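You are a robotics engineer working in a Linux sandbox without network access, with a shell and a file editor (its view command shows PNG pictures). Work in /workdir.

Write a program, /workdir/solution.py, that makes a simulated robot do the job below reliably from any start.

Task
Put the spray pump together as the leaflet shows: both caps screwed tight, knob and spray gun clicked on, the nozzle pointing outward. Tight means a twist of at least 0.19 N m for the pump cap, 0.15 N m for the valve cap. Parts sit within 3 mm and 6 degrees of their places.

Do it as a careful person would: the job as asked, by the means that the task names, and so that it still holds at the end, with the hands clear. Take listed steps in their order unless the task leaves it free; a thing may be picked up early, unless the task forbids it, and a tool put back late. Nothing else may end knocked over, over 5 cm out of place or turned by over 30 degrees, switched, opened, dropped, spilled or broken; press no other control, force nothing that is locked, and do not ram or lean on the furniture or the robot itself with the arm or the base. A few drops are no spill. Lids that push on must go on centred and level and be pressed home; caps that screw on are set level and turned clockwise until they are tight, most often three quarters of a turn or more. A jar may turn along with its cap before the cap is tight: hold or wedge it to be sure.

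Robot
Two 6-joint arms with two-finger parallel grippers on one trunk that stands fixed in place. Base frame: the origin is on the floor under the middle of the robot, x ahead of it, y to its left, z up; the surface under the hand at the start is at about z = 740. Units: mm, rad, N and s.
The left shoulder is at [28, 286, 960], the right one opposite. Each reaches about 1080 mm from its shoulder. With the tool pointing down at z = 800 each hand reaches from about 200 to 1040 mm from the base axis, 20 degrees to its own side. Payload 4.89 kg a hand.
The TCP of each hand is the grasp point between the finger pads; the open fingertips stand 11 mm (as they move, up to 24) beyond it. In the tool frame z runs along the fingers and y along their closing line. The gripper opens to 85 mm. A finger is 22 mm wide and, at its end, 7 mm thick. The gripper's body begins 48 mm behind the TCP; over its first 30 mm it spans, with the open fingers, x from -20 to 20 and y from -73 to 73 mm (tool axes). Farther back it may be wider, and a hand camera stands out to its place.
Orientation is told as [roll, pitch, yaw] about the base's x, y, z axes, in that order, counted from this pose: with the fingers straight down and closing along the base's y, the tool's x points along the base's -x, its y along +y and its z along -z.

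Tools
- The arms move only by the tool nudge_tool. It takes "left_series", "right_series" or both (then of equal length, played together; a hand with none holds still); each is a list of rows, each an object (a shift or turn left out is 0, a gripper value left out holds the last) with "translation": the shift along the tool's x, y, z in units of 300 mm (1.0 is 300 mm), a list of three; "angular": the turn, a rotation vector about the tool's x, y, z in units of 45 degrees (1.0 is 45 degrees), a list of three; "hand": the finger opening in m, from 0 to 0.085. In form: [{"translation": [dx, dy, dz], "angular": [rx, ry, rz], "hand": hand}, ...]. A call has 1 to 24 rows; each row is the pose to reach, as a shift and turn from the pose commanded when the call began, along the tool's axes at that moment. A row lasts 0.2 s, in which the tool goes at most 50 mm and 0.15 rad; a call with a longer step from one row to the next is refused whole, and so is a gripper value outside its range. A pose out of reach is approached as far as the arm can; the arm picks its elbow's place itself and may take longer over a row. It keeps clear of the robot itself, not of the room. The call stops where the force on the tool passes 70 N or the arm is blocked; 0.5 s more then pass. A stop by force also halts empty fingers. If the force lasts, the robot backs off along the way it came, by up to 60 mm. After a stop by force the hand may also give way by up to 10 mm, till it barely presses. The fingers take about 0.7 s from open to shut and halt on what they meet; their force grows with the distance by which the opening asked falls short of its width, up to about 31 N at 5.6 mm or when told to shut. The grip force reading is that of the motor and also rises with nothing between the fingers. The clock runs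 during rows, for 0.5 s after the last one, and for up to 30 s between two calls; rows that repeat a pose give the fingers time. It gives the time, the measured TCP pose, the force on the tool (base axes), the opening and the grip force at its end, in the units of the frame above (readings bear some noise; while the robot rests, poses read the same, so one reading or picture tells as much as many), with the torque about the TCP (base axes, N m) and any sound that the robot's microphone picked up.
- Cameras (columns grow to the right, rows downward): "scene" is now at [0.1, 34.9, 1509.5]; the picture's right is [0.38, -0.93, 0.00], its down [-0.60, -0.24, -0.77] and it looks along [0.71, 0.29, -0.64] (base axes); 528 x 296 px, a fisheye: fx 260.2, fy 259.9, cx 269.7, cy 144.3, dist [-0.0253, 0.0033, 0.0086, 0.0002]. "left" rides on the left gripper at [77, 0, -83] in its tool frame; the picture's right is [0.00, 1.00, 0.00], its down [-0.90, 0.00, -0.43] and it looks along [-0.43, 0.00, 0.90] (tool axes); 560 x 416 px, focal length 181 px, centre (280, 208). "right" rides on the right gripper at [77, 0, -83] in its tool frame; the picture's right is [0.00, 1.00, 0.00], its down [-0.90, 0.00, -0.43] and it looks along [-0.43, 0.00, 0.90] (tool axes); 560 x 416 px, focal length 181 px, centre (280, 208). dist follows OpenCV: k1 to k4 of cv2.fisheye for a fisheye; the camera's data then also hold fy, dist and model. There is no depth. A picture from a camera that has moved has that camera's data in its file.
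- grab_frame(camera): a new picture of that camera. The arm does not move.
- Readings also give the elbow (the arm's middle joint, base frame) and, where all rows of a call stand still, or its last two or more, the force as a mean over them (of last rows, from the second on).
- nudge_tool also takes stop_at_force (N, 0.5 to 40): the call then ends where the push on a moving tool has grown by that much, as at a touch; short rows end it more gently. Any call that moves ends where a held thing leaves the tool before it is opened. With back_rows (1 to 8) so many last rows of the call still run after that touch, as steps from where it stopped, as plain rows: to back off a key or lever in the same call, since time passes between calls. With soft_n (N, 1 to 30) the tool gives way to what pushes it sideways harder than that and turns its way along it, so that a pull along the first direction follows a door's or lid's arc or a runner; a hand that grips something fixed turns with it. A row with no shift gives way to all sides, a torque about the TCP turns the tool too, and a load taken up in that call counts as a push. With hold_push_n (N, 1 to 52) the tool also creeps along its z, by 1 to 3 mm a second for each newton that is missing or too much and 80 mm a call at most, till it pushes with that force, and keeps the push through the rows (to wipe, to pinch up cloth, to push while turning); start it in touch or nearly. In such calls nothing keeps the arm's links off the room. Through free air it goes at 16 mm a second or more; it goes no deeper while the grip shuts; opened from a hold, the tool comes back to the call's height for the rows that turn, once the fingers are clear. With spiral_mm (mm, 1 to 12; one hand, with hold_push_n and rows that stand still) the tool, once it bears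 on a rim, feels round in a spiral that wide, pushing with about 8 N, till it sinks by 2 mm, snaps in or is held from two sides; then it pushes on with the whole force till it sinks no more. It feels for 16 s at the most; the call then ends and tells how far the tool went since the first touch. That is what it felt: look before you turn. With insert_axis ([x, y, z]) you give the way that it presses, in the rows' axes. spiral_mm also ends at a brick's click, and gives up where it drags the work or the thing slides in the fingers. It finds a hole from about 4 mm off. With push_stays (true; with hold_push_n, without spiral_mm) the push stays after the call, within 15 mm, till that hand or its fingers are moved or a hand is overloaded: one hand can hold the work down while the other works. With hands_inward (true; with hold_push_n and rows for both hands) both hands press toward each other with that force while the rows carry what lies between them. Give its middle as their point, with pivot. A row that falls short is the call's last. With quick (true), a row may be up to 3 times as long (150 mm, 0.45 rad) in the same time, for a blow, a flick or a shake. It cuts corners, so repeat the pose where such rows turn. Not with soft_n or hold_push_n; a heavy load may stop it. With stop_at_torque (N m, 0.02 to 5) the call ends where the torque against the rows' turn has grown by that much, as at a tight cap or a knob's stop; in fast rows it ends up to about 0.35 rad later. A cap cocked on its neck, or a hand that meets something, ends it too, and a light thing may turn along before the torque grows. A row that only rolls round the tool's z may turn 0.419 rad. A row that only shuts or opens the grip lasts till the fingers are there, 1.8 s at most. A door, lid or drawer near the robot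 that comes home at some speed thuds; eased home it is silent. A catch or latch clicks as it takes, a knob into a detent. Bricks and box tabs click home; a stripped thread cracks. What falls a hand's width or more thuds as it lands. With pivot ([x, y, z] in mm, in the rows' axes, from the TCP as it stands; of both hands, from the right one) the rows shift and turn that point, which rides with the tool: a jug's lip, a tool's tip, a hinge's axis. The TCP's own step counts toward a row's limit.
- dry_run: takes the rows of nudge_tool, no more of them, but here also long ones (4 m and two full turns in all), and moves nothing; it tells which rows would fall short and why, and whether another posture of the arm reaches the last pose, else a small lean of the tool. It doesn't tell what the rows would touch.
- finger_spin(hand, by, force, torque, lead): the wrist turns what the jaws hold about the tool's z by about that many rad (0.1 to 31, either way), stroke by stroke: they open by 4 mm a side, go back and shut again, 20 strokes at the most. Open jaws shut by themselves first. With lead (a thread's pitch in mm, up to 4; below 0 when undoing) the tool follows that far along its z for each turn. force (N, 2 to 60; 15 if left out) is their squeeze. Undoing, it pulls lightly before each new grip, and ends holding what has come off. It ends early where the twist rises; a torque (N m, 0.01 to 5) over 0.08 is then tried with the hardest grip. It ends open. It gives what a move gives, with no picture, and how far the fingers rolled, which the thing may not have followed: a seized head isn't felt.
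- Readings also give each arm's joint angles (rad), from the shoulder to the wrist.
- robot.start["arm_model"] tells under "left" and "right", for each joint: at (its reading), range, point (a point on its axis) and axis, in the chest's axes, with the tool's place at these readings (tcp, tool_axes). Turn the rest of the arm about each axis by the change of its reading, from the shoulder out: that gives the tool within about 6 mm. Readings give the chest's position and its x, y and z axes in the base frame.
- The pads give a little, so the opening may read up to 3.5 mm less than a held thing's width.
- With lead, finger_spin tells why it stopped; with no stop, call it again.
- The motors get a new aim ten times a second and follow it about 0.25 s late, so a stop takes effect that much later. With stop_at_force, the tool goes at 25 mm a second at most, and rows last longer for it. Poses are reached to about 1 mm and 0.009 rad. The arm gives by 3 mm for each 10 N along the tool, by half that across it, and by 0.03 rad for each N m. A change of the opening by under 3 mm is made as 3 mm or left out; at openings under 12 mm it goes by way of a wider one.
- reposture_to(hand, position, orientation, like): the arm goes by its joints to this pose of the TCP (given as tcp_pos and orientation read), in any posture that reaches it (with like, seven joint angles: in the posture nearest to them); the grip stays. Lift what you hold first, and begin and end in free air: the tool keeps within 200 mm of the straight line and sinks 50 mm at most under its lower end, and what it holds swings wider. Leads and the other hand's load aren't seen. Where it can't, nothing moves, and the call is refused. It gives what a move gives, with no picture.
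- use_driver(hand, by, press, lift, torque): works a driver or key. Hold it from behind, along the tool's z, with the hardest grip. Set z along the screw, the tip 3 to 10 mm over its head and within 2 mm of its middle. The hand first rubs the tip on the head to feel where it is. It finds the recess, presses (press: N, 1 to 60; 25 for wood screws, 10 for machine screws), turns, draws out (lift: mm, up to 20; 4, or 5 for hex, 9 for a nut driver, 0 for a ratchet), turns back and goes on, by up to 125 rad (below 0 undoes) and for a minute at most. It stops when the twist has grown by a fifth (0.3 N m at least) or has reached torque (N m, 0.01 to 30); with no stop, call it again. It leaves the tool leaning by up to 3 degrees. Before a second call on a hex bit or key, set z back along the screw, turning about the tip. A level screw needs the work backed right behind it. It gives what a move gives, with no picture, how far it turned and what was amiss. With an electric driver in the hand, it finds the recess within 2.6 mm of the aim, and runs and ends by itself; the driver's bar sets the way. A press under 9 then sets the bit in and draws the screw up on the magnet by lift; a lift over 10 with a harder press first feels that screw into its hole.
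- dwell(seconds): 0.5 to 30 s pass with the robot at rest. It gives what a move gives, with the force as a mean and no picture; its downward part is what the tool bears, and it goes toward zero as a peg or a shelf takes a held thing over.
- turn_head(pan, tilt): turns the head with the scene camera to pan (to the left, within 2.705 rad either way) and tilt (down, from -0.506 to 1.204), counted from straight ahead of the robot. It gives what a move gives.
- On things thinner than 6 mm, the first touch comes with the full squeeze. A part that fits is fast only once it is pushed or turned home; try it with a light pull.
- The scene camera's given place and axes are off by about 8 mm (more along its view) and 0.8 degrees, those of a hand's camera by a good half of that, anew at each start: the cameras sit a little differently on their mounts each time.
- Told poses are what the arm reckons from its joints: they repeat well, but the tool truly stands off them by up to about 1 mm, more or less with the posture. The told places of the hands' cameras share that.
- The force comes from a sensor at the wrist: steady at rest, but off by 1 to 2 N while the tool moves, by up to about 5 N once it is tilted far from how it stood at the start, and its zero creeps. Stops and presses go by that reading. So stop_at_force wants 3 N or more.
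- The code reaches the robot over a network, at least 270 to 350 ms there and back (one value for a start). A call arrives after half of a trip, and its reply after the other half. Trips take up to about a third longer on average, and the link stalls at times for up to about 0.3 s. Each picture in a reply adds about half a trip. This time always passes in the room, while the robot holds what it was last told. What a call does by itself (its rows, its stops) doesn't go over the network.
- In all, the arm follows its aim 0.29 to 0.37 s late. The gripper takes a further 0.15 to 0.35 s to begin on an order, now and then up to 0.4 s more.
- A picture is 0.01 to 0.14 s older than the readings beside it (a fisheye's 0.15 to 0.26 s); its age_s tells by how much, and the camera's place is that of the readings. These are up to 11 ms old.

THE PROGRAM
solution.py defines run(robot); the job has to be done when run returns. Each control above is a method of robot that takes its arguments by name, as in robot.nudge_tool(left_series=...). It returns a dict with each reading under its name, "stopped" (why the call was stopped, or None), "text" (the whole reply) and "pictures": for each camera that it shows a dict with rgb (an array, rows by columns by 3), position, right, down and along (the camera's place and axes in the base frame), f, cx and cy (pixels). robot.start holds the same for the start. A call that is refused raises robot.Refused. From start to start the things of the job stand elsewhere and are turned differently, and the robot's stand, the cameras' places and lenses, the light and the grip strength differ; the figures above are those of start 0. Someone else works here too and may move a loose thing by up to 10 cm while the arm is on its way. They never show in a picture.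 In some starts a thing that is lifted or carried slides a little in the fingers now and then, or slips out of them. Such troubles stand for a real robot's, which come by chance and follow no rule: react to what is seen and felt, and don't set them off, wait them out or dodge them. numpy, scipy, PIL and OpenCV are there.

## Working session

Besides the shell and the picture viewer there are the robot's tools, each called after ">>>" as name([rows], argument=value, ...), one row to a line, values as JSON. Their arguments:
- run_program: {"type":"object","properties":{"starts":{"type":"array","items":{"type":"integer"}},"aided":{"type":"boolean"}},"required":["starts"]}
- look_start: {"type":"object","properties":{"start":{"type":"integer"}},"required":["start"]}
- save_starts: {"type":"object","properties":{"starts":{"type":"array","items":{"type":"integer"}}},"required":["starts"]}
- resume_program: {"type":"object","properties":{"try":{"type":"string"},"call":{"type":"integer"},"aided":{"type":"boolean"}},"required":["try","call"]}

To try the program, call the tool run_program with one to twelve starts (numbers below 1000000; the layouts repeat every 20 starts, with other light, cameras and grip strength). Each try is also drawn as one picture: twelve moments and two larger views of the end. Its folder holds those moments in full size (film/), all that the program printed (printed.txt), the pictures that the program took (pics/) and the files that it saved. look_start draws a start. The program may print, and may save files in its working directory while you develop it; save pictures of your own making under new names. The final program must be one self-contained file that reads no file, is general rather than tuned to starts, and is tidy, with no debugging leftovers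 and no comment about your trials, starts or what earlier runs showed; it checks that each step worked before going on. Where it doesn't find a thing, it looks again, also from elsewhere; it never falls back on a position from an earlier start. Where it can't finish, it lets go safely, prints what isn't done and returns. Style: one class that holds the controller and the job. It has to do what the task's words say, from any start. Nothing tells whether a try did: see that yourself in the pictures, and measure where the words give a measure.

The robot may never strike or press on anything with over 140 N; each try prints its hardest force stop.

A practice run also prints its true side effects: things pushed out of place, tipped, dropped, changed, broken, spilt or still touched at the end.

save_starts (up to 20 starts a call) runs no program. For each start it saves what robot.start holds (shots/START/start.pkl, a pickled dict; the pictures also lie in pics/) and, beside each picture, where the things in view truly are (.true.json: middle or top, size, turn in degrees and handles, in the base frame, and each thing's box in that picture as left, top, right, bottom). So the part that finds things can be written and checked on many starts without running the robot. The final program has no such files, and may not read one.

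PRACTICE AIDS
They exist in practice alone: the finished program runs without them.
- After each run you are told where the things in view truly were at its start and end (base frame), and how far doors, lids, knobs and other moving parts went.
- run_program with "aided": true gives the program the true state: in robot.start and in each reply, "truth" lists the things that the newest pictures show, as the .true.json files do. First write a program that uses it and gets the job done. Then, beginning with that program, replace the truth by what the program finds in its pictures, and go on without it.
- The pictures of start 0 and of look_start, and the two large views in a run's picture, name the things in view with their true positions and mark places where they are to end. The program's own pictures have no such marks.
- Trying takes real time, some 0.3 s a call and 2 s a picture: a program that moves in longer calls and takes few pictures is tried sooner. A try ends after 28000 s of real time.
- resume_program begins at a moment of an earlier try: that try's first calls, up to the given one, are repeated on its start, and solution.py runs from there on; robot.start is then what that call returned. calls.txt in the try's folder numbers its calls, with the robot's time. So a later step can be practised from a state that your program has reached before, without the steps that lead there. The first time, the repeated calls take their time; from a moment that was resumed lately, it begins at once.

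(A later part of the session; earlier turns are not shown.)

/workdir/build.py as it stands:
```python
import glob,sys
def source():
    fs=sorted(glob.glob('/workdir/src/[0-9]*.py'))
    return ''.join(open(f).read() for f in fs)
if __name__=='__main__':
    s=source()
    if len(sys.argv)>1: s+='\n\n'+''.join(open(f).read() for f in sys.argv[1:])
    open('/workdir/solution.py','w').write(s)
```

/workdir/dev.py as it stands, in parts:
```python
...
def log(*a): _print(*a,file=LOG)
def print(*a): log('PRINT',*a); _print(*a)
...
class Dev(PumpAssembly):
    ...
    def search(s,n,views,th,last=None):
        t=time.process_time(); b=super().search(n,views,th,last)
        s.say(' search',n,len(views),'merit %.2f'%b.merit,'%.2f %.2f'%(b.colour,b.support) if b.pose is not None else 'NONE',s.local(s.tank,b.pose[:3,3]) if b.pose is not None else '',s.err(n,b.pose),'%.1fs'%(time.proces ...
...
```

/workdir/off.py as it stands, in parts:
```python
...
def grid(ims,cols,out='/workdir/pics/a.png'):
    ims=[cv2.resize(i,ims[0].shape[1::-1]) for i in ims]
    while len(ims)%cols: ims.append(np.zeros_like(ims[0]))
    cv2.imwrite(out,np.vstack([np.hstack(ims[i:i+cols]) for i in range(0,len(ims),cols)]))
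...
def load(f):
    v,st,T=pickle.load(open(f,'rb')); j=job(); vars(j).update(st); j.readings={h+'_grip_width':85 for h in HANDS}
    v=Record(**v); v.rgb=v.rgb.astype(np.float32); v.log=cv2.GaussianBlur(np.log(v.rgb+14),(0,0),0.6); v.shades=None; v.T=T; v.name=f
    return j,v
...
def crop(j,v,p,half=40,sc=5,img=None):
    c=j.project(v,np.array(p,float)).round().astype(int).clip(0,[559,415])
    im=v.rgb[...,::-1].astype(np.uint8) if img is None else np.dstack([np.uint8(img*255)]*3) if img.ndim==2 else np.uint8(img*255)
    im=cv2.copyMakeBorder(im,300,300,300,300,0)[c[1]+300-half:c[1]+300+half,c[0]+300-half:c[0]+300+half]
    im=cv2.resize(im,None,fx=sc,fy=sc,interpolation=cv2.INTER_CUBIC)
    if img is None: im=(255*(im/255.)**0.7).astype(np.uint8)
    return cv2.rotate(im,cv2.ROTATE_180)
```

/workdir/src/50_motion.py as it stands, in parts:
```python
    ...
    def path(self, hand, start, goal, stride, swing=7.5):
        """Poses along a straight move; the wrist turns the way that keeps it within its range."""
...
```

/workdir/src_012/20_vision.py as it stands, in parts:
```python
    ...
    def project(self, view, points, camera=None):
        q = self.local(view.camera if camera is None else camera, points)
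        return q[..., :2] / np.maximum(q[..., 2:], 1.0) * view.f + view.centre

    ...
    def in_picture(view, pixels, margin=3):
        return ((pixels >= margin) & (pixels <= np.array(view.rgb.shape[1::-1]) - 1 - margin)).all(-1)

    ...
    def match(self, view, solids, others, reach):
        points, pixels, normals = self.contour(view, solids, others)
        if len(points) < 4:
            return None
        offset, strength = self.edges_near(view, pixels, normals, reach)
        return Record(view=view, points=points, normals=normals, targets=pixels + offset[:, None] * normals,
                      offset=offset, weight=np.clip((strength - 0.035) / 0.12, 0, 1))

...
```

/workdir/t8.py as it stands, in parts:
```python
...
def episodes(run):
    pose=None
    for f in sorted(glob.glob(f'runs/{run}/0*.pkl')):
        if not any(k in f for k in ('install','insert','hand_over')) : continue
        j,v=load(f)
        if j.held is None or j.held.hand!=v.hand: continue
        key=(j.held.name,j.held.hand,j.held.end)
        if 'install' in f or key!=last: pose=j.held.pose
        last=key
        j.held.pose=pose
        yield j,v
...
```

>>> run_program(starts=[14,15,16,17,1,2,5,6,0,11,18,7], aided=true)

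```text
start 14: the program ran to its end; ended at 996 s after 424 calls; force stops 0; side effects: none; picture: runs/015_start14/film.png
truly, at the start (base frame, mm): neck gasket middle [429.0, 281.0, 758.0], turned 60.0 degrees; pump barrel middle [585.0, 225.0, 806.0], turned 57.0 degrees; pump piston middle [645.0, 360.0, 819.0], turned -90.0 degrees; suction tube middle [645.0, -130.0, 820.0], turned -90.0 degrees; relief valve middle [691.0, -224.0, 767.0], turned -28.0 degrees; pump cap middle [488.0, 417.0, 772.0], turned 150.0 degrees; pump knob middle [493.0, -294.0, 769.0], turned 55.0 degrees; spray gun middle [492.0, -221.0, 764.0], turned 8.0 degrees; valve cap middle [457.0, 175.0, 766.0], turned -49.0 degrees; pump tank middle [585.0, 70.0, 820.0], turned -90.0 degrees; spray pump board middle [565.0, 70.0, 776.0], turned -90.0 degrees; spray pump leaflet middle [886.0, 142.0, 873.0], turned -87.0 degrees
truly, at the end (base frame, mm): pump piston middle [585.0, 68.0, 867.0], turned -111.0 degrees; pump cap middle [585.0, 69.0, 888.0], turned 92.0 degrees; pump knob middle [585.0, 68.0, 938.0], turned 112.0 degrees; spray gun middle [582.0, -15.0, 899.0], turned -92.0 degrees; valve cap middle [588.0, 135.0, 884.0], turned -47.0 degrees
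valve cap: it slipped out of the fingers
barrel: it slipped out of the fingers
pump cap: it slipped out of the fingers
suction tube: it slipped out of the fingers
The spray pump is put together.

start 15: the program ran to its end; ended at 1257 s after 600 calls; force stops 0; side effects: pump gasket on the floor; picture: runs/015_start15/film.png
truly, at the start (base frame, mm): neck gasket middle [705.0, 291.0, 758.0], turned -112.0 degrees; pump barrel middle [707.0, 489.0, 806.0], turned 169.0 degrees; pump piston middle [745.0, 410.0, 819.0], turned -90.0 degrees; suction tube middle [745.0, -80.0, 820.0], turned -90.0 degrees; relief valve middle [787.0, -134.0, 767.0], turned -105.0 degrees; pump cap middle [792.0, 274.0, 772.0], turned 119.0 degrees; pump knob middle [688.0, -221.0, 769.0], turned -20.0 degrees; spray gun middle [687.0, -157.0, 764.0], turned 16.0 degrees; valve cap middle [551.0, -152.0, 766.0], turned -153.0 degrees; pump tank middle [685.0, 120.0, 820.0], turned -90.0 degrees; spray pump board middle [665.0, 120.0, 776.0], turned -90.0 degrees
truly, at the end (base frame, mm): pump barrel middle [707.0, 489.0, 806.0], turned 169.0 degrees; pump piston middle [745.0, 410.0, 819.0], turned -90.0 degrees; suction tube middle [745.0, -80.0, 820.0], turned -90.0 degrees; pump cap middle [792.0, 274.0, 772.0], turned 119.0 degrees; pump knob middle [688.0, -221.0, 769.0], turned -20.0 degrees; spray gun middle [687.0, -157.0, 764.0], turned 16.0 degrees; valve cap middle [688.0, 185.0, 884.0], turned 179.0 degrees
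truly, parts that move: teal card box right side turns from 90 (shut) to 0 (open) degrees: 0 at the start, 0 to 0 on the way, 0 at the end
relief valve: the right hand did not get where it was sent
valve cap: it slipped out of the fingers
gasket: it slipped out of the fingers
gasket: it was not found
gasket: it was not found
gasket: it was not found
gasket: it was not found
gasket: it was not found
gasket: it was not found
gasket: it was not found
Not done: gasket, barrel, piston, pump cap, knob, suction tube, spray gun

start 16: the program ran to its end; ended at 1002 s after 419 calls; force stops 0; side effects: none; picture: runs/015_start16/film.png
truly, at the start (base frame, mm): neck gasket middle [662.0, 329.0, 758.0], turned 137.0 degrees; pump barrel middle [753.0, 92.0, 806.0], turned -47.0 degrees; pump piston middle [695.0, 260.0, 819.0], turned -90.0 degrees; suction tube middle [695.0, -230.0, 820.0], turned -90.0 degrees; relief valve middle [632.0, -377.0, 767.0], turned 5.0 degrees; pump cap middle [512.0, 151.0, 772.0], turned -162.0 degrees; pump knob middle [733.0, -338.0, 769.0], turned -72.0 degrees; spray gun middle [613.0, -279.0, 764.0], turned 178.0 degrees; valve cap middle [661.0, -415.0, 766.0], turned -164.0 degrees; pump tank middle [635.0, -30.0, 820.0], turned -90.0 degrees; spray pump board middle [615.0, -30.0, 776.0], turned -90.0 degrees
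truly, at the end (base frame, mm): pump piston middle [635.0, -31.0, 867.0], turned -141.0 degrees; pump cap middle [635.0, -31.0, 888.0], turned -124.0 degrees; pump knob middle [635.0, -31.0, 938.0], turned -51.0 degrees; spray gun middle [632.0, -115.0, 899.0], turned -92.0 degrees; valve cap middle [638.0, 35.0, 884.0], turned -139.0 degrees
relief valve: it slipped out of the fingers
barrel: it slipped out of the fingers
piston: it slipped out of the fingers
The spray pump is put together.

start 17: the program ran to its end; ended at 934 s after 395 calls; force stops 0; side effects: none; picture: runs/015_start17/film.png
truly, at the start (base frame, mm): neck gasket middle [632.0, 74.0, 758.0], turned 89.0 degrees; pump barrel middle [652.0, 388.0, 806.0], turned 92.0 degrees; pump piston middle [595.0, 410.0, 819.0], turned -90.0 degrees; suction tube middle [595.0, -80.0, 820.0], turned -90.0 degrees; relief valve middle [593.0, -191.0, 767.0], turned 79.0 degrees; pump cap middle [406.0, 113.0, 772.0], turned 30.0 degrees; pump knob middle [511.0, -201.0, 769.0], turned -50.0 degrees; spray gun middle [535.0, -108.0, 764.0], turned 69.0 degrees; valve cap middle [403.0, -157.0, 766.0], turned -42.0 degrees; pump tank middle [535.0, 120.0, 820.0], turned -90.0 degrees; spray pump leaflet middle [819.0, 194.0, 873.0], turned -82.0 degrees; spray pump board middle [515.0, 120.0, 776.0], turned -90.0 degrees
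truly, at the end (base frame, mm): pump piston middle [534.0, 119.0, 867.0], turned -122.0 degrees; pump cap middle [535.0, 119.0, 888.0], turned 37.0 degrees; pump knob middle [534.0, 119.0, 938.0], turned -22.0 degrees; spray gun middle [531.0, 35.0, 899.0], turned -92.0 degrees; valve cap middle [538.0, 185.0, 884.0], turned -37.0 degrees
relief valve: it slipped out of the fingers
pump cap: it slipped out of the fingers
The spray pump is put together.

start 1: the program ran to its end; ended at 1390 s after 596 calls; force stops 0; side effects: none; picture: runs/015_start1/film.png
truly, at the start (base frame, mm): neck gasket middle [397.0, 12.0, 758.0], turned -149.0 degrees; pump barrel middle [367.0, 434.0, 806.0], turned 5.0 degrees; pump piston middle [595.0, 410.0, 819.0], turned -90.0 degrees; suction tube middle [595.0, -80.0, 820.0], turned -90.0 degrees; relief valve middle [530.0, -115.0, 767.0], turned 102.0 degrees; pump cap middle [379.0, 289.0, 772.0], turned 69.0 degrees; pump knob middle [434.0, -212.0, 769.0], turned -145.0 degrees; spray gun middle [509.0, -243.0, 764.0], turned -66.0 degrees; valve cap middle [429.0, -49.0, 766.0], turned -179.0 degrees; pump tank middle [535.0, 120.0, 820.0], turned -90.0 degrees; spray pump leaflet middle [836.0, 165.0, 873.0], turned -91.0 degrees; spray pump board middle [515.0, 120.0, 776.0], turned -90.0 degrees
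truly, at the end (base frame, mm): pump piston middle [536.0, 118.0, 867.0], turned -121.0 degrees; pump cap middle [536.0, 119.0, 888.0], turned 44.0 degrees; pump knob middle [536.0, 118.0, 938.0], turned -87.0 degrees; spray gun middle [534.0, 34.0, 899.0], turned -90.0 degrees; valve cap middle [537.0, 185.0, 884.0], turned 135.0 degrees
gasket: it slipped out of the fingers
piston: it slipped out of the fingers
pump cap: it slipped out of the fingers
knob: it slipped out of the fingers
suction tube: it slipped out of the fingers
spray gun: it slipped out of the fingers
The spray pump is put together.

start 2: the program ran to its end; ended at 815 s after 339 calls; force stops 0; side effects: none; picture: runs/015_start2/film.png
truly, at the start (base frame, mm): neck gasket middle [460.0, 177.0, 758.0], turned -80.0 degrees; pump barrel middle [458.0, -49.0, 806.0], turned -73.0 degrees; pump piston middle [645.0, 260.0, 819.0], turned -90.0 degrees; suction tube middle [645.0, -230.0, 820.0], turned -90.0 degrees; relief valve middle [632.0, -344.0, 767.0], turned -176.0 degrees; pump cap middle [431.0, 58.0, 772.0], turned -133.0 degrees; pump knob middle [620.0, -289.0, 769.0], turned -97.0 degrees; spray gun middle [695.0, -376.0, 764.0], turned 45.0 degrees; valve cap middle [451.0, -167.0, 766.0], turned -99.0 degrees; pump tank middle [585.0, -30.0, 820.0], turned -90.0 degrees
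truly, at the end (base frame, mm): neck gasket middle [460.0, 177.0, 758.0], turned -80.0 degrees; pump barrel middle [458.0, -49.0, 806.0], turned -73.0 degrees; pump piston middle [645.0, 260.0, 819.0], turned -90.0 degrees; suction tube middle [645.0, -230.0, 820.0], turned -90.0 degrees; relief valve middle [482.0, 43.0, 759.0], turned -2.0 degrees; pump cap middle [428.0, 61.0, 772.0], turned -130.0 degrees; pump knob middle [620.0, -289.0, 769.0], turned -97.0 degrees; spray gun middle [695.0, -376.0, 764.0], turned 45.0 degrees; valve cap middle [451.0, -167.0, 766.0], turned -99.0 degrees
relief valve: it is not in its place
relief valve: it was not found
relief valve: it slipped out of the fingers
relief valve: it is not in its place
relief valve: there is no room to grasp it
relief valve: there is no room to grasp it
relief valve: there is no room to grasp it
relief valve: it was not found
Not done: relief valve, valve cap, gasket, barrel, piston, pump cap, knob, suction tube, spray gun

start 5: the program ran to its end; ended at 1204 s after 456 calls; force stops 0; side effects: none; picture: runs/015_start5/film.png
truly, at the start (base frame, mm): neck gasket middle [660.0, 300.0, 758.0], turned -173.0 degrees; pump barrel middle [761.0, 417.0, 806.0], turned -67.0 degrees; pump piston middle [695.0, 360.0, 819.0], turned -90.0 degrees; suction tube middle [695.0, -130.0, 820.0], turned -90.0 degrees; relief valve middle [627.0, -141.0, 767.0], turned -19.0 degrees; pump cap middle [482.0, 74.0, 772.0], turned -18.0 degrees; pump knob middle [606.0, -248.0, 769.0], turned -32.0 degrees; spray gun middle [712.0, -205.0, 764.0], turned 99.0 degrees; valve cap middle [486.0, -167.0, 766.0], turned 142.0 degrees; pump tank middle [635.0, 70.0, 820.0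], turned -90.0 degrees; spray pump board middle [615.0, 70.0, 776.0], turned -90.0 degrees
truly, at the end (base frame, mm): neck gasket middle [633.0, 71.0, 894.0], turned 135.0 degrees; pump barrel middle [761.0, 417.0, 806.0], turned -67.0 degrees; pump piston middle [695.0, 360.0, 819.0], turned -90.0 degrees; suction tube middle [695.0, -130.0, 820.0], turned -90.0 degrees; pump cap middle [482.0, 74.0, 772.0], turned -18.0 degrees; pump knob middle [606.0, -248.0, 769.0], turned -32.0 degrees; spray gun middle [712.0, -205.0, 764.0], turned 99.0 degrees; valve cap middle [638.0, 135.0, 884.0], turned 137.0 degrees
gasket: it slipped out of the fingers
gasket: it slipped out of the fingers
gasket: it stands too high
gasket: it was not found
gasket: it stands too high
gasket: it stands too high
gasket: it stands too high
gasket: it stands too high
Not done: gasket, barrel, piston, pump cap, knob, suction tube, spray gun

start 6: the program ran to its end; ended at 1622 s after 706 calls; force stops 0; side effects: pump lid on the floor; picture: runs/015_start6/film.png
truly, at the start (base frame, mm): neck gasket middle [469.0, 275.0, 758.0], turned 117.0 degrees; pump barrel middle [508.0, 80.0, 806.0], turned 70.0 degrees; pump piston middle [695.0, 360.0, 819.0], turned -90.0 degrees; suction tube middle [695.0, -130.0, 820.0], turned -90.0 degrees; relief valve middle [753.0, -250.0, 767.0], turned 120.0 degrees; pump cap middle [472.0, 183.0, 772.0], turned 27.0 degrees; pump knob middle [520.0, -222.0, 769.0], turned -34.0 degrees; spray gun middle [671.0, -267.0, 764.0], turned 74.0 degrees; valve cap middle [494.0, -25.0, 766.0], turned -81.0 degrees; pump tank middle [635.0, 70.0, 820.0], turned -90.0 degrees; spray pump board middle [615.0, 70.0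, 776.0], turned -90.0 degrees; spray pump leaflet middle [892.0, 163.0, 873.0], turned -91.0 degrees
truly, at the end (base frame, mm): neck gasket middle [635.0, 69.0, 886.0], turned 85.0 degrees; pump barrel middle [635.0, 69.0, 850.0], turned 79.0 degrees; pump piston middle [635.0, 69.0, 867.0], turned 18.0 degrees; suction tube middle [695.0, -130.0, 820.0], turned -90.0 degrees; pump cap middle [-679.0, 1750.0, 28.0], turned -101.0 degrees; pump knob middle [520.0, -222.0, 769.0], turned -34.0 degrees; spray gun middle [671.0, -267.0, 764.0], turned 74.0 degrees; valve cap middle [637.0, 135.0, 884.0], turned -95.0 degrees
piston: it slipped out of the fingers
piston: the other hand missed it
pump cap: it slipped out of the fingers
pump cap: it was not found
pump cap: it was not found
pump cap: it was not found
pump cap: it was not found
pump cap: it was not found
pump cap: it was not found
pump cap: it was not found
Not done: pump cap, knob, suction tube, spray gun

start 0: the program ran to its end; ended at 1664 s after 663 calls; force stops 0; side effects: pump barrel on the floor; picture: runs/015_start0/film.png
truly, at the start (base frame, mm): neck gasket middle [530.0, 279.0, 758.0], turned 153.0 degrees; pump barrel middle [628.0, 155.0, 806.0], turned 177.0 degrees; pump piston middle [745.0, 310.0, 819.0], turned -90.0 degrees; suction tube middle [745.0, -180.0, 820.0], turned -90.0 degrees; relief valve middle [721.0, -226.0, 767.0], turned -7.0 degrees; pump cap middle [792.0, 94.0, 772.0], turned 125.0 degrees; pump knob middle [580.0, -336.0, 769.0], turned 14.0 degrees; spray gun middle [568.0, -183.0, 764.0], turned 166.0 degrees; valve cap middle [561.0, -62.0, 766.0], turned 6.0 degrees; pump tank middle [685.0, 20.0, 820.0], turned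 -90.0 degrees; spray pump board middle [665.0, 20.0, 776.0], turned -90.0 degrees
truly, at the end (base frame, mm): neck gasket middle [686.0, 22.0, 886.0], turned -160.0 degrees; pump barrel middle [211.0, -443.0, 21.0], turned 167.0 degrees; pump piston middle [745.0, 310.0, 819.0], turned -90.0 degrees; suction tube middle [745.0, -180.0, 820.0], turned -90.0 degrees; pump cap middle [792.0, 94.0, 772.0], turned 125.0 degrees; pump knob middle [580.0, -336.0, 769.0], turned 14.0 degrees; spray gun middle [568.0, -183.0, 764.0], turned 166.0 degrees; valve cap middle [685.0, 88.0, 884.0], turned -5.0 degrees
truly, parts that move: teal card box right side turns from 90 (shut) to 0 (open) degrees: 0 at the start, 0 to 0 on the way, 0 at the end; teal card box right back ear turns from 90 (shut) to 0 (open) degrees: 0 at the start, 0 to 0 on the way, 0 at the end; teal card box right front ear turns from 90 (shut) to 0 (open) degrees: -0 at the start, -0 to -0 on the way, -0 at the end; teal card box right lid wing turns from 90 (shut) to 0 (open) degrees: 0 at the start, 0 to 0 on the way, 0 at the end
gasket: it slipped out of the fingers
gasket: it does not go in
putting it down: it slipped out of the fingers
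barrel: it slipped out of the fingers
barrel: it was not found
barrel: it was not found
barrel: it was not found
barrel: it was not found
barrel: it was not found
barrel: it was not found
barrel: it was not found
Not done: barrel, piston, pump cap, knob, suction tube, spray gun

start 11: the program ran to its end; ended at 1308 s after 470 calls; force stops 0; side effects: none; picture: runs/015_start11/film.png
truly, at the start (base frame, mm): neck gasket middle [432.0, 136.0, 758.0], turned 115.0 degrees; pump barrel middle [630.0, 457.0, 806.0], turned -165.0 degrees; pump piston middle [645.0, 360.0, 819.0], turned -90.0 degrees; suction tube middle [645.0, -130.0, 820.0], turned -90.0 degrees; relief valve middle [556.0, -244.0, 767.0], turned 88.0 degrees; pump cap middle [451.0, 310.0, 772.0], turned -86.0 degrees; pump knob middle [587.0, -169.0, 769.0], turned -141.0 degrees; spray gun middle [663.0, -179.0, 764.0], turned 16.0 degrees; valve cap middle [488.0, -27.0, 766.0], turned 134.0 degrees; pump tank middle [585.0, 70.0, 820.0], turned -90.0 degrees; spray pump board middle [565.0, 70.0, 776.0], turned -90.0 degrees; spray pump leaflet middle [900.0, 95.0, 873.0], turned -106.0 degrees
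truly, at the end (base frame, mm): neck gasket middle [432.0, 136.0, 758.0], turned 115.0 degrees; pump barrel middle [630.0, 457.0, 806.0], turned -165.0 degrees; pump piston middle [645.0, 360.0, 819.0], turned -90.0 degrees; suction tube middle [645.0, -130.0, 820.0], turned -90.0 degrees; relief valve middle [509.0, 121.0, 759.0], turned -1.0 degrees; pump cap middle [451.0, 310.0, 772.0], turned -86.0 degrees; pump knob middle [587.0, -169.0, 769.0], turned -141.0 degrees; spray gun middle [663.0, -179.0, 764.0], turned 16.0 degrees; valve cap middle [488.0, -27.0, 766.0], turned 134.0 degrees
relief valve: it slipped out of the fingers
relief valve: it is not in its place
relief valve: it was not found
relief valve: it could not be grasped
relief valve: it was not found
relief valve: it slipped out of the fingers
relief valve: it is not in its place
relief valve: there is no room to grasp it
Not done: relief valve, valve cap, gasket, barrel, piston, pump cap, knob, suction tube, spray gun

start 18: the program ran to its end; ended at 1174 s after 440 calls; force stops 0; side effects: none; picture: runs/015_start18/film.png
truly, at the start (base frame, mm): neck gasket middle [527.0, -22.0, 758.0], turned -2.0 degrees; pump barrel middle [742.0, 96.0, 806.0], turned 164.0 degrees; pump piston middle [695.0, 260.0, 819.0], turned -90.0 degrees; suction tube middle [695.0, -230.0, 820.0], turned -90.0 degrees; relief valve middle [532.0, -361.0, 767.0], turned 121.0 degrees; pump cap middle [575.0, 209.0, 772.0], turned -80.0 degrees; pump knob middle [638.0, -220.0, 769.0], turned -113.0 degrees; spray gun middle [755.0, -295.0, 763.0], turned 1.0 degrees; valve cap middle [716.0, -123.0, 766.0], turned 13.0 degrees; pump tank middle [635.0, -30.0, 820.0],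 turned -90.0 degrees; spray pump board middle [615.0, -30.0, 776.0], turned -90.0 degrees
truly, at the end (base frame, mm): neck gasket middle [527.0, -22.0, 758.0], turned -2.0 degrees; pump barrel middle [742.0, 96.0, 806.0], turned 164.0 degrees; pump piston middle [695.0, 260.0, 819.0], turned -90.0 degrees; suction tube middle [695.0, -230.0, 820.0], turned -90.0 degrees; relief valve middle [634.0, 38.0, 879.0], turned -89.0 degrees; pump cap middle [575.0, 209.0, 772.0], turned -80.0 degrees; pump knob middle [638.0, -220.0, 769.0], turned -113.0 degrees; spray gun middle [756.0, -295.0, 762.0], turned 2.0 degrees; valve cap middle [523.0, 93.0, 766.0], turned -151.0 degrees
relief valve: it slipped out of the fingers
valve cap: it slipped out of the fingers
valve cap: it does not go in
valve cap: it does not go in
valve cap: it does not go in
valve cap: it does not go in
valve cap: it does not go in
valve cap: it does not go in
valve cap: it does not go in
Not done: valve cap, gasket, barrel, piston, pump cap, knob, suction tube, spray gun

start 7: the program ran to its end; ended at 1719 s after 696 calls; force stops 0; side effects: none; picture: runs/015_start7/film.png
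truly, at the start (base frame, mm): neck gasket middle [735.0, 110.0, 758.0], turned 16.0 degrees; pump barrel middle [595.0, 508.0, 806.0], turned -5.0 degrees; pump piston middle [695.0, 410.0, 819.0], turned -90.0 degrees; suction tube middle [695.0, -80.0, 820.0], turned -90.0 degrees; relief valve middle [592.0, -125.0, 767.0], turned 166.0 degrees; pump cap middle [483.0, 473.0, 772.0], turned 102.0 degrees; pump knob middle [592.0, -177.0, 769.0], turned 150.0 degrees; spray gun middle [766.0, -156.0, 764.0], turned -63.0 degrees; valve cap middle [680.0, -39.0, 766.0], turned 2.0 degrees; pump tank middle [635.0, 120.0, 820.0], turned -90.0 degrees; spray pump leaflet middle [932.0, 235.0, 873.0], turned -79.0 degrees; spray pump board middle [615.0, 120.0, 776.0], turned -90.0 degrees
truly, at the end (base frame, mm): pump piston middle [634.0, 119.0, 867.0], turned -118.0 degrees; pump cap middle [634.0, 119.0, 888.0], turned -72.0 degrees; pump knob middle [634.0, 119.0, 938.0], turned -176.0 degrees; spray gun middle [634.0, 34.0, 899.0], turned -92.0 degrees; valve cap middle [634.0, 185.0, 884.0], turned -49.0 degrees
relief valve: it slipped out of the fingers
relief valve: it is not in its place
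relief valve: it was not found
relief valve: it slipped out of the fingers
barrel: it slipped out of the fingers
barrel: it slipped out of the fingers
knob: it slipped out of the fingers
The spray pump is put together.
```

```bash
cd /workdir && cat > lg.sh <<'EOF'
#!/bin/bash
# lg.sh run from to : compact log between call numbers
python3 - "$@" <<'PY'
import sys,re
run,a,b=sys.argv[1],int(sys.argv[2]),int(sys.argv[3]); skip=sys.argv[4] if len(sys.argv)>4 else 'tank d|INSTALL|rolled'
n=0
for l in open(f'/workdir/runs/{run}/log.txt'):
    m=re.match(r'\[(\d+) |  !! (\d+) ',l)
    if m: n=int(m[1] or m[2])
    if a<=n<=b and not re.search(skip,l) and not re.match(r'   \w+:\d+ <',l):
        l=re.sub(r'\[(\d+) \d+s\] +',r'\1 ',l); l=re.sub(r' +',' ',l).replace('[ ','[').replace(' ]',']').replace('relief ','').replace('suction ','').replace('spray ','')
        print(l.rstrip()[:150])
PY
EOF
chmod +x lg.sh; python3 - <<'EOF'
import re,glob
for f in sorted(glob.glob('/workdir/runs/015_*/log.txt')):
    L=open(f).read().split('\n')
    for i,l in enumerate(L):
        if 'slipped' in l:
            n=l.split(':')[0][6:]
            d=[x for x in L[max(0,i-5):i] if 'DROP' in x]
            nxt=next((x for x in L[i:] if ' search '+n in x and 'err' in x),'')
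            m=re.search(r'merit (\S+) .*?(\[[^\]]*\]) err (\[[^\]]*\]) tilt (\S+)',nxt[12:])
            print(f[18:26].strip('/l'),n[:9],'DROP'+re.sub(r' +',' ',d[0][d[0].rindex('['):]) if d else 'REAL',re.sub(r' +',' ',' '.join(m.groups())) if m else '')
EOF
grep -h TIGHT runs/015_*/log.txt | awk '{printf "%s %s %s; ",$4,$5,$7}'; echo; grep -h " rise " runs/015_*/log.txt | awk '$1!~/^\[(16|33)$/{k=$5" "$6; a[k]=a[k]" "$4} END{for(k in a) print k":"a[k]}'
```

```text
start0 gasket DROP[-73.8 116.3 168.3] 0.18 [-174.6 76.8 0. ] [ 8.9 1. -0.9] 0.0/57
start0 putting i REAL 
start0 barrel DROP[ -2.3 6.5 166. ] 0.29 [191.5 126. 96. ] [665.1 592.5 773.1] 180.0/86
start1 gasket DROP[-104.9 -0.4 157.4] 0.94 [-100.5 5.8 0. ] [-2.1 -0.4 0.1] 0.0/0
start1 piston DROP[ 21.8 0.1 174.2] 0.30 [230.1 60. -12. ] [ 88.9 -21.9 49.6] 0.0/98
start1 pump cap DROP[ -1.5 0.3 205.1] 0.94 [ -0. 0.1 122.6] [-0.7 0.5 0.7] 0.0/0
start1 knob DROP[-105.8 -6.7 202.9] 0.94 [-108.2 -27. 0. ] [-1.8 -0.6 0.1] 0.0/0
start1 suction t DROP[ 26. -124.9 153.7] 0.50 [ 0.6 -66.6 14. ] [30. 74.5 74.1] 0.2/87
start1 spray gun DROP[ -20. -214.1 163.1] 0.89 [ -45.9 -198. 16.8] [-2.2 -0.3 0.7] 91.3/90
start11 relief va DROP[-104.3 59.2 152.5] 0.58 [-99.2 36.7 29.8] [ 0. -8.1 8.1] 180.0/90
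start11 relief va REAL 0.52 [ 0.6 66.6 112. ] [ 76.9 15.8 120.3] 0.0/90
start14 valve cap DROP[-63.8 86.7 157.9] 0.83 [-95.9 96.6 -0. ] [-0.7 -0.2 -0.3] 0.0/0
start14 barrel DROP[-104.4 -0.6 161.3] 0.70 [-90. 22. 0.1] [ 0.2 -1. -0.2] 0.0/0
start14 pump cap DROP[-104.6 67.9 193.2] 0.81 [-109.7 106.8 0. ] [-0.7 0.4 -0.3] 0.0/0
start14 suction t DROP[ 1.5 -66.5 153.7] 0.74 [ -0.1 -66. 14. ] [-0.6 -0.8 -0.3] 0.0/0
start15 valve cap DROP[-110.7 -1. 161.6] 0.95 [-116.2 -58.3 0.1] [-0.9 -1.6 0.7] 0.0/0
start15 gasket DROP[-91.2 18.7 167.4] 
start16 relief va DROP[-99.9 43.2 152.1] 0.58 [-88.7 -9.3 0. ] [-0.5 -0.4 -0.1] 0.0/0
start16 barrel DROP[ 94.8 6.6 161.1] 0.89 [102.4 29.9 0.2] [-0.1 -0. 0.1] 0.0/0
start16 piston REAL 0.89 [ 56.3 245.3 0. ] [-0.1 -0.7 0.4] 0.0/0
start17 relief va DROP[ 4.4 -185.2 152.6] 0.62 [ -5.6 -136.1 29.8] [-2.5 -8.3 8.5] 180.0/90
start17 pump cap DROP[-128.8 -10.9 182. ] 0.77 [-130.2 -11.6 0. ] [-0.9 0.5 0.7] 0.0/0
start18 relief va DROP[-104.2 -213.3 152.6] 0.57 [ -99.5 -258.1 29.8] [-2.6 6.2 8.7] 180.0/90
start18 valve cap DROP[ 88.8 -13.5 160.9] 0.73 [ 96.8 -56.6 0. ] [-1.3 -0.9 0.9] 0.0/90
start2 relief va DROP[-95.7 44.5 150.8] 0.53 [ -2.4 65.3 112. ] [100.4 -7.7 120.6] 0.0/90
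start5 gasket DROP[ 8.5 69.4 167.9] 0.48 [ 7.6 132.3 0. ] [ -1.3 -4. -10.1] 0.0/154
start5 gasket REAL 0.52 [ 3.2 128.3 -0. ] [ -0.7 -2.9 -11.1] 0.0/151
start6 piston DROP[-81.8 40.7 171.8] 0.31 [-123.1 60.5 0. ] [-26.5 47. 49.8] 0.0/87
start6 pump cap DROP[-71.8 49.4 181.8] 0.41 [ -1.9 -0.5 122.5] [ 1311.9 -1680.9 866.8] 0.0/90
start7 relief va DROP[-106. 65.3 150.7] 0.69 [-163.5 116.6 29.8] [-3.5 5. 7.7] 180.0/90
start7 relief va REAL 0.68 [-140.5 136. 29.8] [-5.6 9.4 7.7] 180.0/90
start7 barrel REAL 0.22 [-34.6 417.9 96. ] [ 2.5 -38. 32.9] 180.0/86
start7 barrel REAL 0.27 [155.8 306.5 0. ] [176.7 -95.6 37.9] 0.0/95
start7 knob DROP[ -29.9 -207.7 168.7] 0.74 [ -46.4 -205.7 -0. ] [-2.2 2.4 -5.1] 0.0/159
0.27 valve 4; 0.27 valve 3; 0.66 pump 1; 0.28 valve 10; 0.80 pump 3; 0.29 valve 2; 0.28 valve 9; 0.68 pump 2; 0.31 valve 2; 0.93 pump 2; 0.28 valve 7; 0.28 valve 5; 0.28 valve 8; 0.41 pump 2; 
barrel : -0.4 -0.6 0.2 -0.8 -0.1 -0.2
gasket : 0.0 0.0 -0.1 0.5 -0.0 8.2 7.6 8.2 7.3 6.8 6.2 7.9 5.6 7.7 6.5 0.3 0.0
pump cap: -0.4 -0.1 -0.7 -0.1 0.1 0.7 -0.3 0.1 -0.1 0.5
piston : 0.1 -0.4 0.5 -0.4 -0.2 0.2
valve cap: 0.0 -0.4 0.2 -0.4 0.1 -0.5 0.1 -0.4 0.2 -0.5 0.4 -0.5 0.2 -0.3 0.1 -0.3 0.3 -0.4
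relief valve: -0.3 -0.5 -11.5 -11.9 -0.4 -0.5 -0.6 -0.7 -0.8 -11.9 -12.3 -0.3 -0.4 -12.0 -0.6
knob : -0.3 -0.5 -0.5 -0.3 0.0
suction tube: -0.6 -0.3 -0.6 -0.4 -0.7
```

```bash
cd /workdir && grep -l crack runs/015_*/log.txt; ./lg.sh 015_start2 62 200 | head -70
```

```text
62 search valve 1 merit 0.47 0.53 0.60 [280.1 -49.3 -12.] err [233.6 266.5 -11.4] tilt 0.0/0 5.6s
62 REPLAN valve 1
62 plan valve right top 0 yaw -0 [-0. 0. 0.] room 6.4 open 32
64 GONE valve err [233.6 266.5 -11.4] tilt 0.0/0
64 search valve 1 merit 0.51 0.67 0.65 [242.7 -191.6 17.8] err [197. 123.9 -11.6] tilt 180.0/0 0.5s
64 search valve 1 merit 0.51 0.67 0.65 [242.7 -191.6 17.8] err [197. 123.9 -11.6] tilt 180.0/0 5.2s
64 REPLAN valve 1
64 plan valve right foot -30 yaw -30 [-15. -26. 0.] room 6.7 open 22
66 search valve 1 merit 0.45 0.68 0.54 [274.7 -101.3 -5.9] err [230.2 229.3 -20.3] tilt 89.9/0 5.4s
66 REPLAN valve 1
66 plan valve right None 0 yaw -6 [-1.3 -11.9 0.] room 4.2 open 50
68 GONE valve err [230.2 229.3 -20.3] tilt 89.9/0
68 search valve 1 merit 0.57 0.71 0.73 [246.7 -190.4 17.8] err [201. 125.1 -11.6] tilt 180.0/0 0.5s
68 search valve 1 merit 0.57 0.71 0.73 [246.7 -190.4 17.8] err [201. 125.1 -11.6] tilt 180.0/0 5.5s
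68 REPLAN valve 1
68 plan valve right foot -30 yaw -30 [-15. -26. 0.] room 6.8 open 22
70 search valve 1 merit 0.42 0.67 0.48 [247.1 -181.4 17.8] err [201.3 134.2 -11.6] tilt 180.0/0 6.0s
70 REPLAN valve 1
75 search valve 2 merit 0.57 0.57 0.73 [46.3 -314.5 0.] err [1.3 -0.1 0.6] tilt 0.0/0 0.8s
75 search valve 2 merit 0.57 0.57 0.73 [46.3 -314.5 0.] err [1.3 -0.1 0.6] tilt 0.0/0 5.1s
75 plan valve right top 0 yaw -30 [-0. 0. 0.] room 12.2 open 32
77 search valve 1 merit 0.43 0.32 0.83 [45.7 -314.3 0.] err [0.8 -0. 0.6] tilt 0.0/0 4.9s
77 REPLAN valve 1
81 search valve 2 merit 0.42 0.50 0.67 [45.5 -314. -0.] err [0.6 0.3 0.6] tilt 0.0/0 0.8s
81 search valve 2 merit 0.42 0.50 0.67 [45.5 -314. -0.] err [0.6 0.3 0.6] tilt 0.0/0 4.5s
98 search valve 10 merit 0.41 0.53 0.31 [-0.1 65.3 112.] err [-47.3 379.4 112.6] tilt 0.0/0 3.0s
98 search valve 10 merit 0.41 0.53 0.31 [-0.1 65.3 112.] err [-47.3 379.4 112.6] tilt 0.0/0 8.6s
115 search valve 8 merit 0.42 0.56 0.60 [47.1 -314.9 0.1] err [2.2 -0.6 0.7] tilt 0.0/0 2.1s
115 search valve 8 merit 0.45 0.58 0.63 [46.6 -315.3 1.] err [1.8 -0.4 1.6] tilt 2.3/0 7.2s
136 search valve 10 merit 0.51 0.78 0.34 [-0.7 65.3 112.] err [-48. 379.3 112.6] tilt 0.0/0 2.7s
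136 search valve 10 merit 0.51 0.78 0.34 [-0.7 65.3 112.] err [-48. 379.3 112.6] tilt 0.0/0 7.3s
140 rise -11.9 valve
PRINT valve: it is not in its place
146 search valve 2 merit 0.24 0.35 0.33 [240.7 123.2 -12.] err [193.1 438.7 -11.4] tilt 0.0/0 0.7s
146 search valve 2 merit 0.29 0.37 0.52 [271.4 -83.2 -5.9] err [229.6 218.1 -20.3] tilt 89.9/0 4.1s
163 search valve 10 merit 0.34 0.55 0.46 [45.5 -314.9 -0.] err [0.6 -0.6 0.6] tilt 0.0/0 3.0s
163 search valve 10 merit 0.34 0.55 0.46 [45.5 -314.9 -0.] err [0.6 -0.6 0.6] tilt 0.0/0 8.3s
180 search valve 8 merit 0.37 0.52 0.54 [46.9 -315.5 0.1] err [2. -1.2 0.7] tilt 0.0/0 2.5s
180 search valve 8 merit 0.42 0.54 0.63 [46.9 -314.7 2.3] err [1.7 0.2 2.9] tilt 2.8/0 7.7s
```

```bash
cd /workdir && ./lg.sh 015_start2 50 62 | cut -c1-130; cat > v4.py <<'EOF'
from off import *
import sys
ims=[]
for run,lo,hi in (('015_start2',54,82),('015_start11',66,90),('015_start7',66,84),('015_start18',64,80)):
    k=0
    for f in sorted(glob.glob(f'runs/{run}/0*.pkl')):
        n=int(os.path.basename(f)[:4])
        if lo<=n<=hi and k<6:
            j,v=load(f); t=v.T['relief valve']; p=j.project(v,np.array(t['centre'],float))
            if j.held is None and j.in_picture(v,p,20) and np.linalg.norm(v.camera[:3,3]-t['centre'])<400:
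                im=crop(j,v,t['centre'],22,4); cv2.putText(im,f"{run[9:]}:{n} d{np.linalg.norm(v.camera[:3,3]-t['centre']):.0f} t{t['tilt']}",(2,12),0,0.4,(0,255,255),1); ims.append(im); k+=1
grid(ims,6)
EOF
python3 v4.py
```

```text
51 search piston 10 merit 0.71 0.71 0.70 [60. 288.5 -0.] err [-1.6 -1.1 1.1] tilt 0.0/0 0.7s
51 search tube 10 merit 0.65 0.78 0.54 [61.7 -201.1 0.1] err [1.3 -0.4 0.6] tilt 1.6/0 3.0s
51 search knob 10 merit 0.82 0.91 0.74 [33.3 -259.9 0.2] err [0. -0.7 0.8] tilt 0.0/0 2.8s
51 search gun 10 merit 0.69 0.79 0.61 [74.7 -337.5 15.8] err [1.2 -0.3 0.4] tilt 89.5/90 yaw 44.3/45.0 8.1s
51 search valve cap 10 merit 0.80 0.90 0.71 [-135.5 -136.7 -0.] err [-0.5 -0.5 0.6] tilt 0.0/0 2.9s
51 search gasket 10 merit 0.91 0.91 0.91 [-125.1 206.5 0.] err [-1.2 -1.3 0.6] tilt 0.0/0 3.0s
51 search barrel 10 merit 0.75 0.82 0.69 [-128.4 -18.7 -0.2] err [-1.2 -0.4 0.4] tilt 0.0/0 3.5s
51 search pump cap 10 merit 0.77 0.81 0.74 [-154.4 88.6 -0.1] err [-0.8 -0.3 0.5] tilt 0.0/0 3.1s
51 search valve 10 merit 0.52 0.48 0.56 [47. -315. 0.] err [2.1 -0.7 0.6] tilt 0.0/0 2.8s
51 search tube 10 merit 0.65 0.78 0.54 [61.7 -201.1 0.1] err [1.3 -0.4 0.6] tilt 1.6/0 0.3s
51 search valve 10 merit 0.54 0.53 0.55 [47.1 -315. 0.] err [2.2 -0.7 0.6] tilt 0.0/0 8.8s
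52 plan valve right top 0 yaw -30 [-0. 0. 0.] room 13.0 open 32
54 GONE valve err [2.2 -0.7 0.6] tilt 0.0/0
54 search valve 1 merit 0.50 0.34 0.73 [45.5 -314.5 0.] err [0.6 -0.2 0.6] tilt 0.0/0 0.5s
54 search valve 1 merit 0.50 0.34 0.73 [45.5 -314.5 0.] err [0.6 -0.2 0.6] tilt 0.0/0 5.4s
54 REPLAN valve 1
54 plan valve right top 0 yaw -30 [0. 0. -0.] room 11.7 open 32
56 search valve 1 merit 0.44 0.26 0.75 [45.6 -314.3 0.] err [0.7 0. 0.6] tilt 0.0/0 5.2s
56 REPLAN valve 1
60 search valve 2 merit 0.55 0.52 0.76 [45.5 -314.4 -0.] err [0.5 -0.1 0.6] tilt 0.0/0 0.9s
60 search valve 2 merit 0.55 0.52 0.76 [45.5 -314.4 -0.] err [0.5 -0.1 0.6] tilt 0.0/0 5.5s
60 plan valve right top 0 yaw -30 [-0. 0. 0.] room 11.5 open 32
62 search valve 1 merit 0.47 0.53 0.60 [280.1 -49.3 -12.] err [233.6 266.5 -11.4] tilt 0.0/0 5.6s
62 REPLAN valve 1
62 plan valve right top 0 yaw -0 [-0. 0. 0.] room 6.4 open 32
```

View /workdir/pics/a.png

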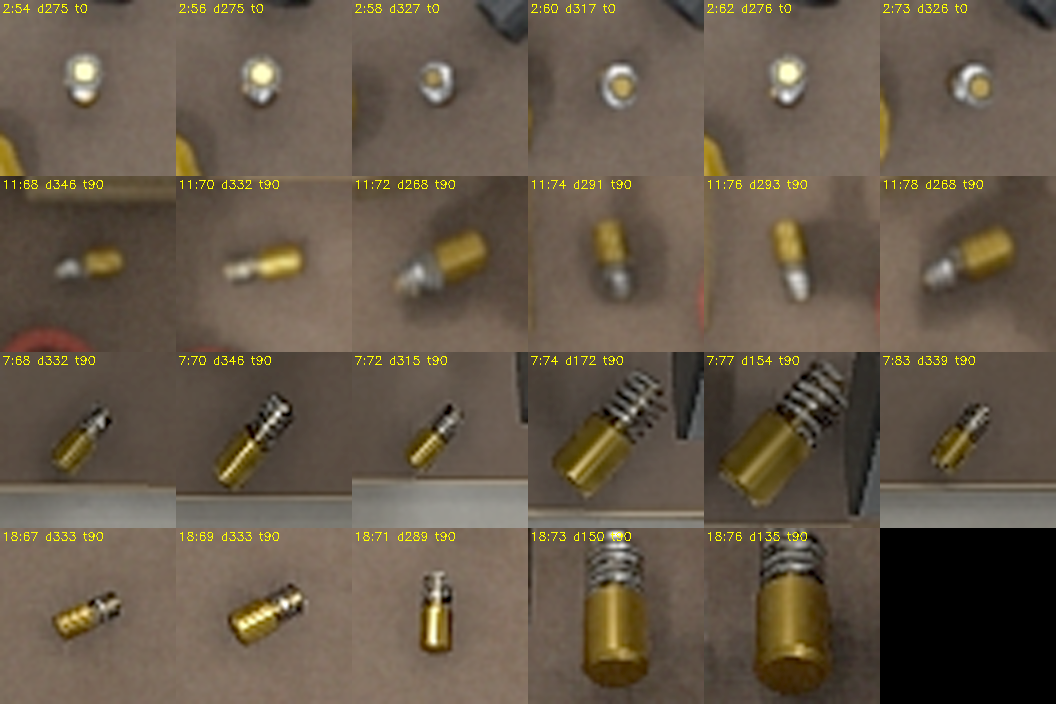

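```bash
cd /workdir && cat > v5.py <<'EOF'
from off import *
ims=[]
for run,k in (('015_start2',3),('015_start11',7),('015_start7',3),('015_start0',2),('015_start16',7),('015_start5',3)):
    f=sorted(glob.glob(f'runs/{run}/*_survey.pkl'))[k]; j,v=load(f)
    ims.append(cv2.resize(cv2.rotate(v.rgb[...,::-1].astype(np.uint8),cv2.ROTATE_180),None,fx=0.8,fy=0.8,interpolation=cv2.INTER_AREA))
grid(ims,3); print(v.T['spray pump leaflet'])
EOF
python3 v5.py
```

```text
Traceback (most recent call last):
  File "/workdir/v5.py", line 4, in <module>
    f=sorted(glob.glob(f'runs/{run}/*_survey.pkl'))[k]; j,v=load(f)
      ~~~~~~~~~~~~~~~~~~~~~~~~~~~~~~~~~~~~~~~~~~~~~^^^
IndexError: list index out of range
```

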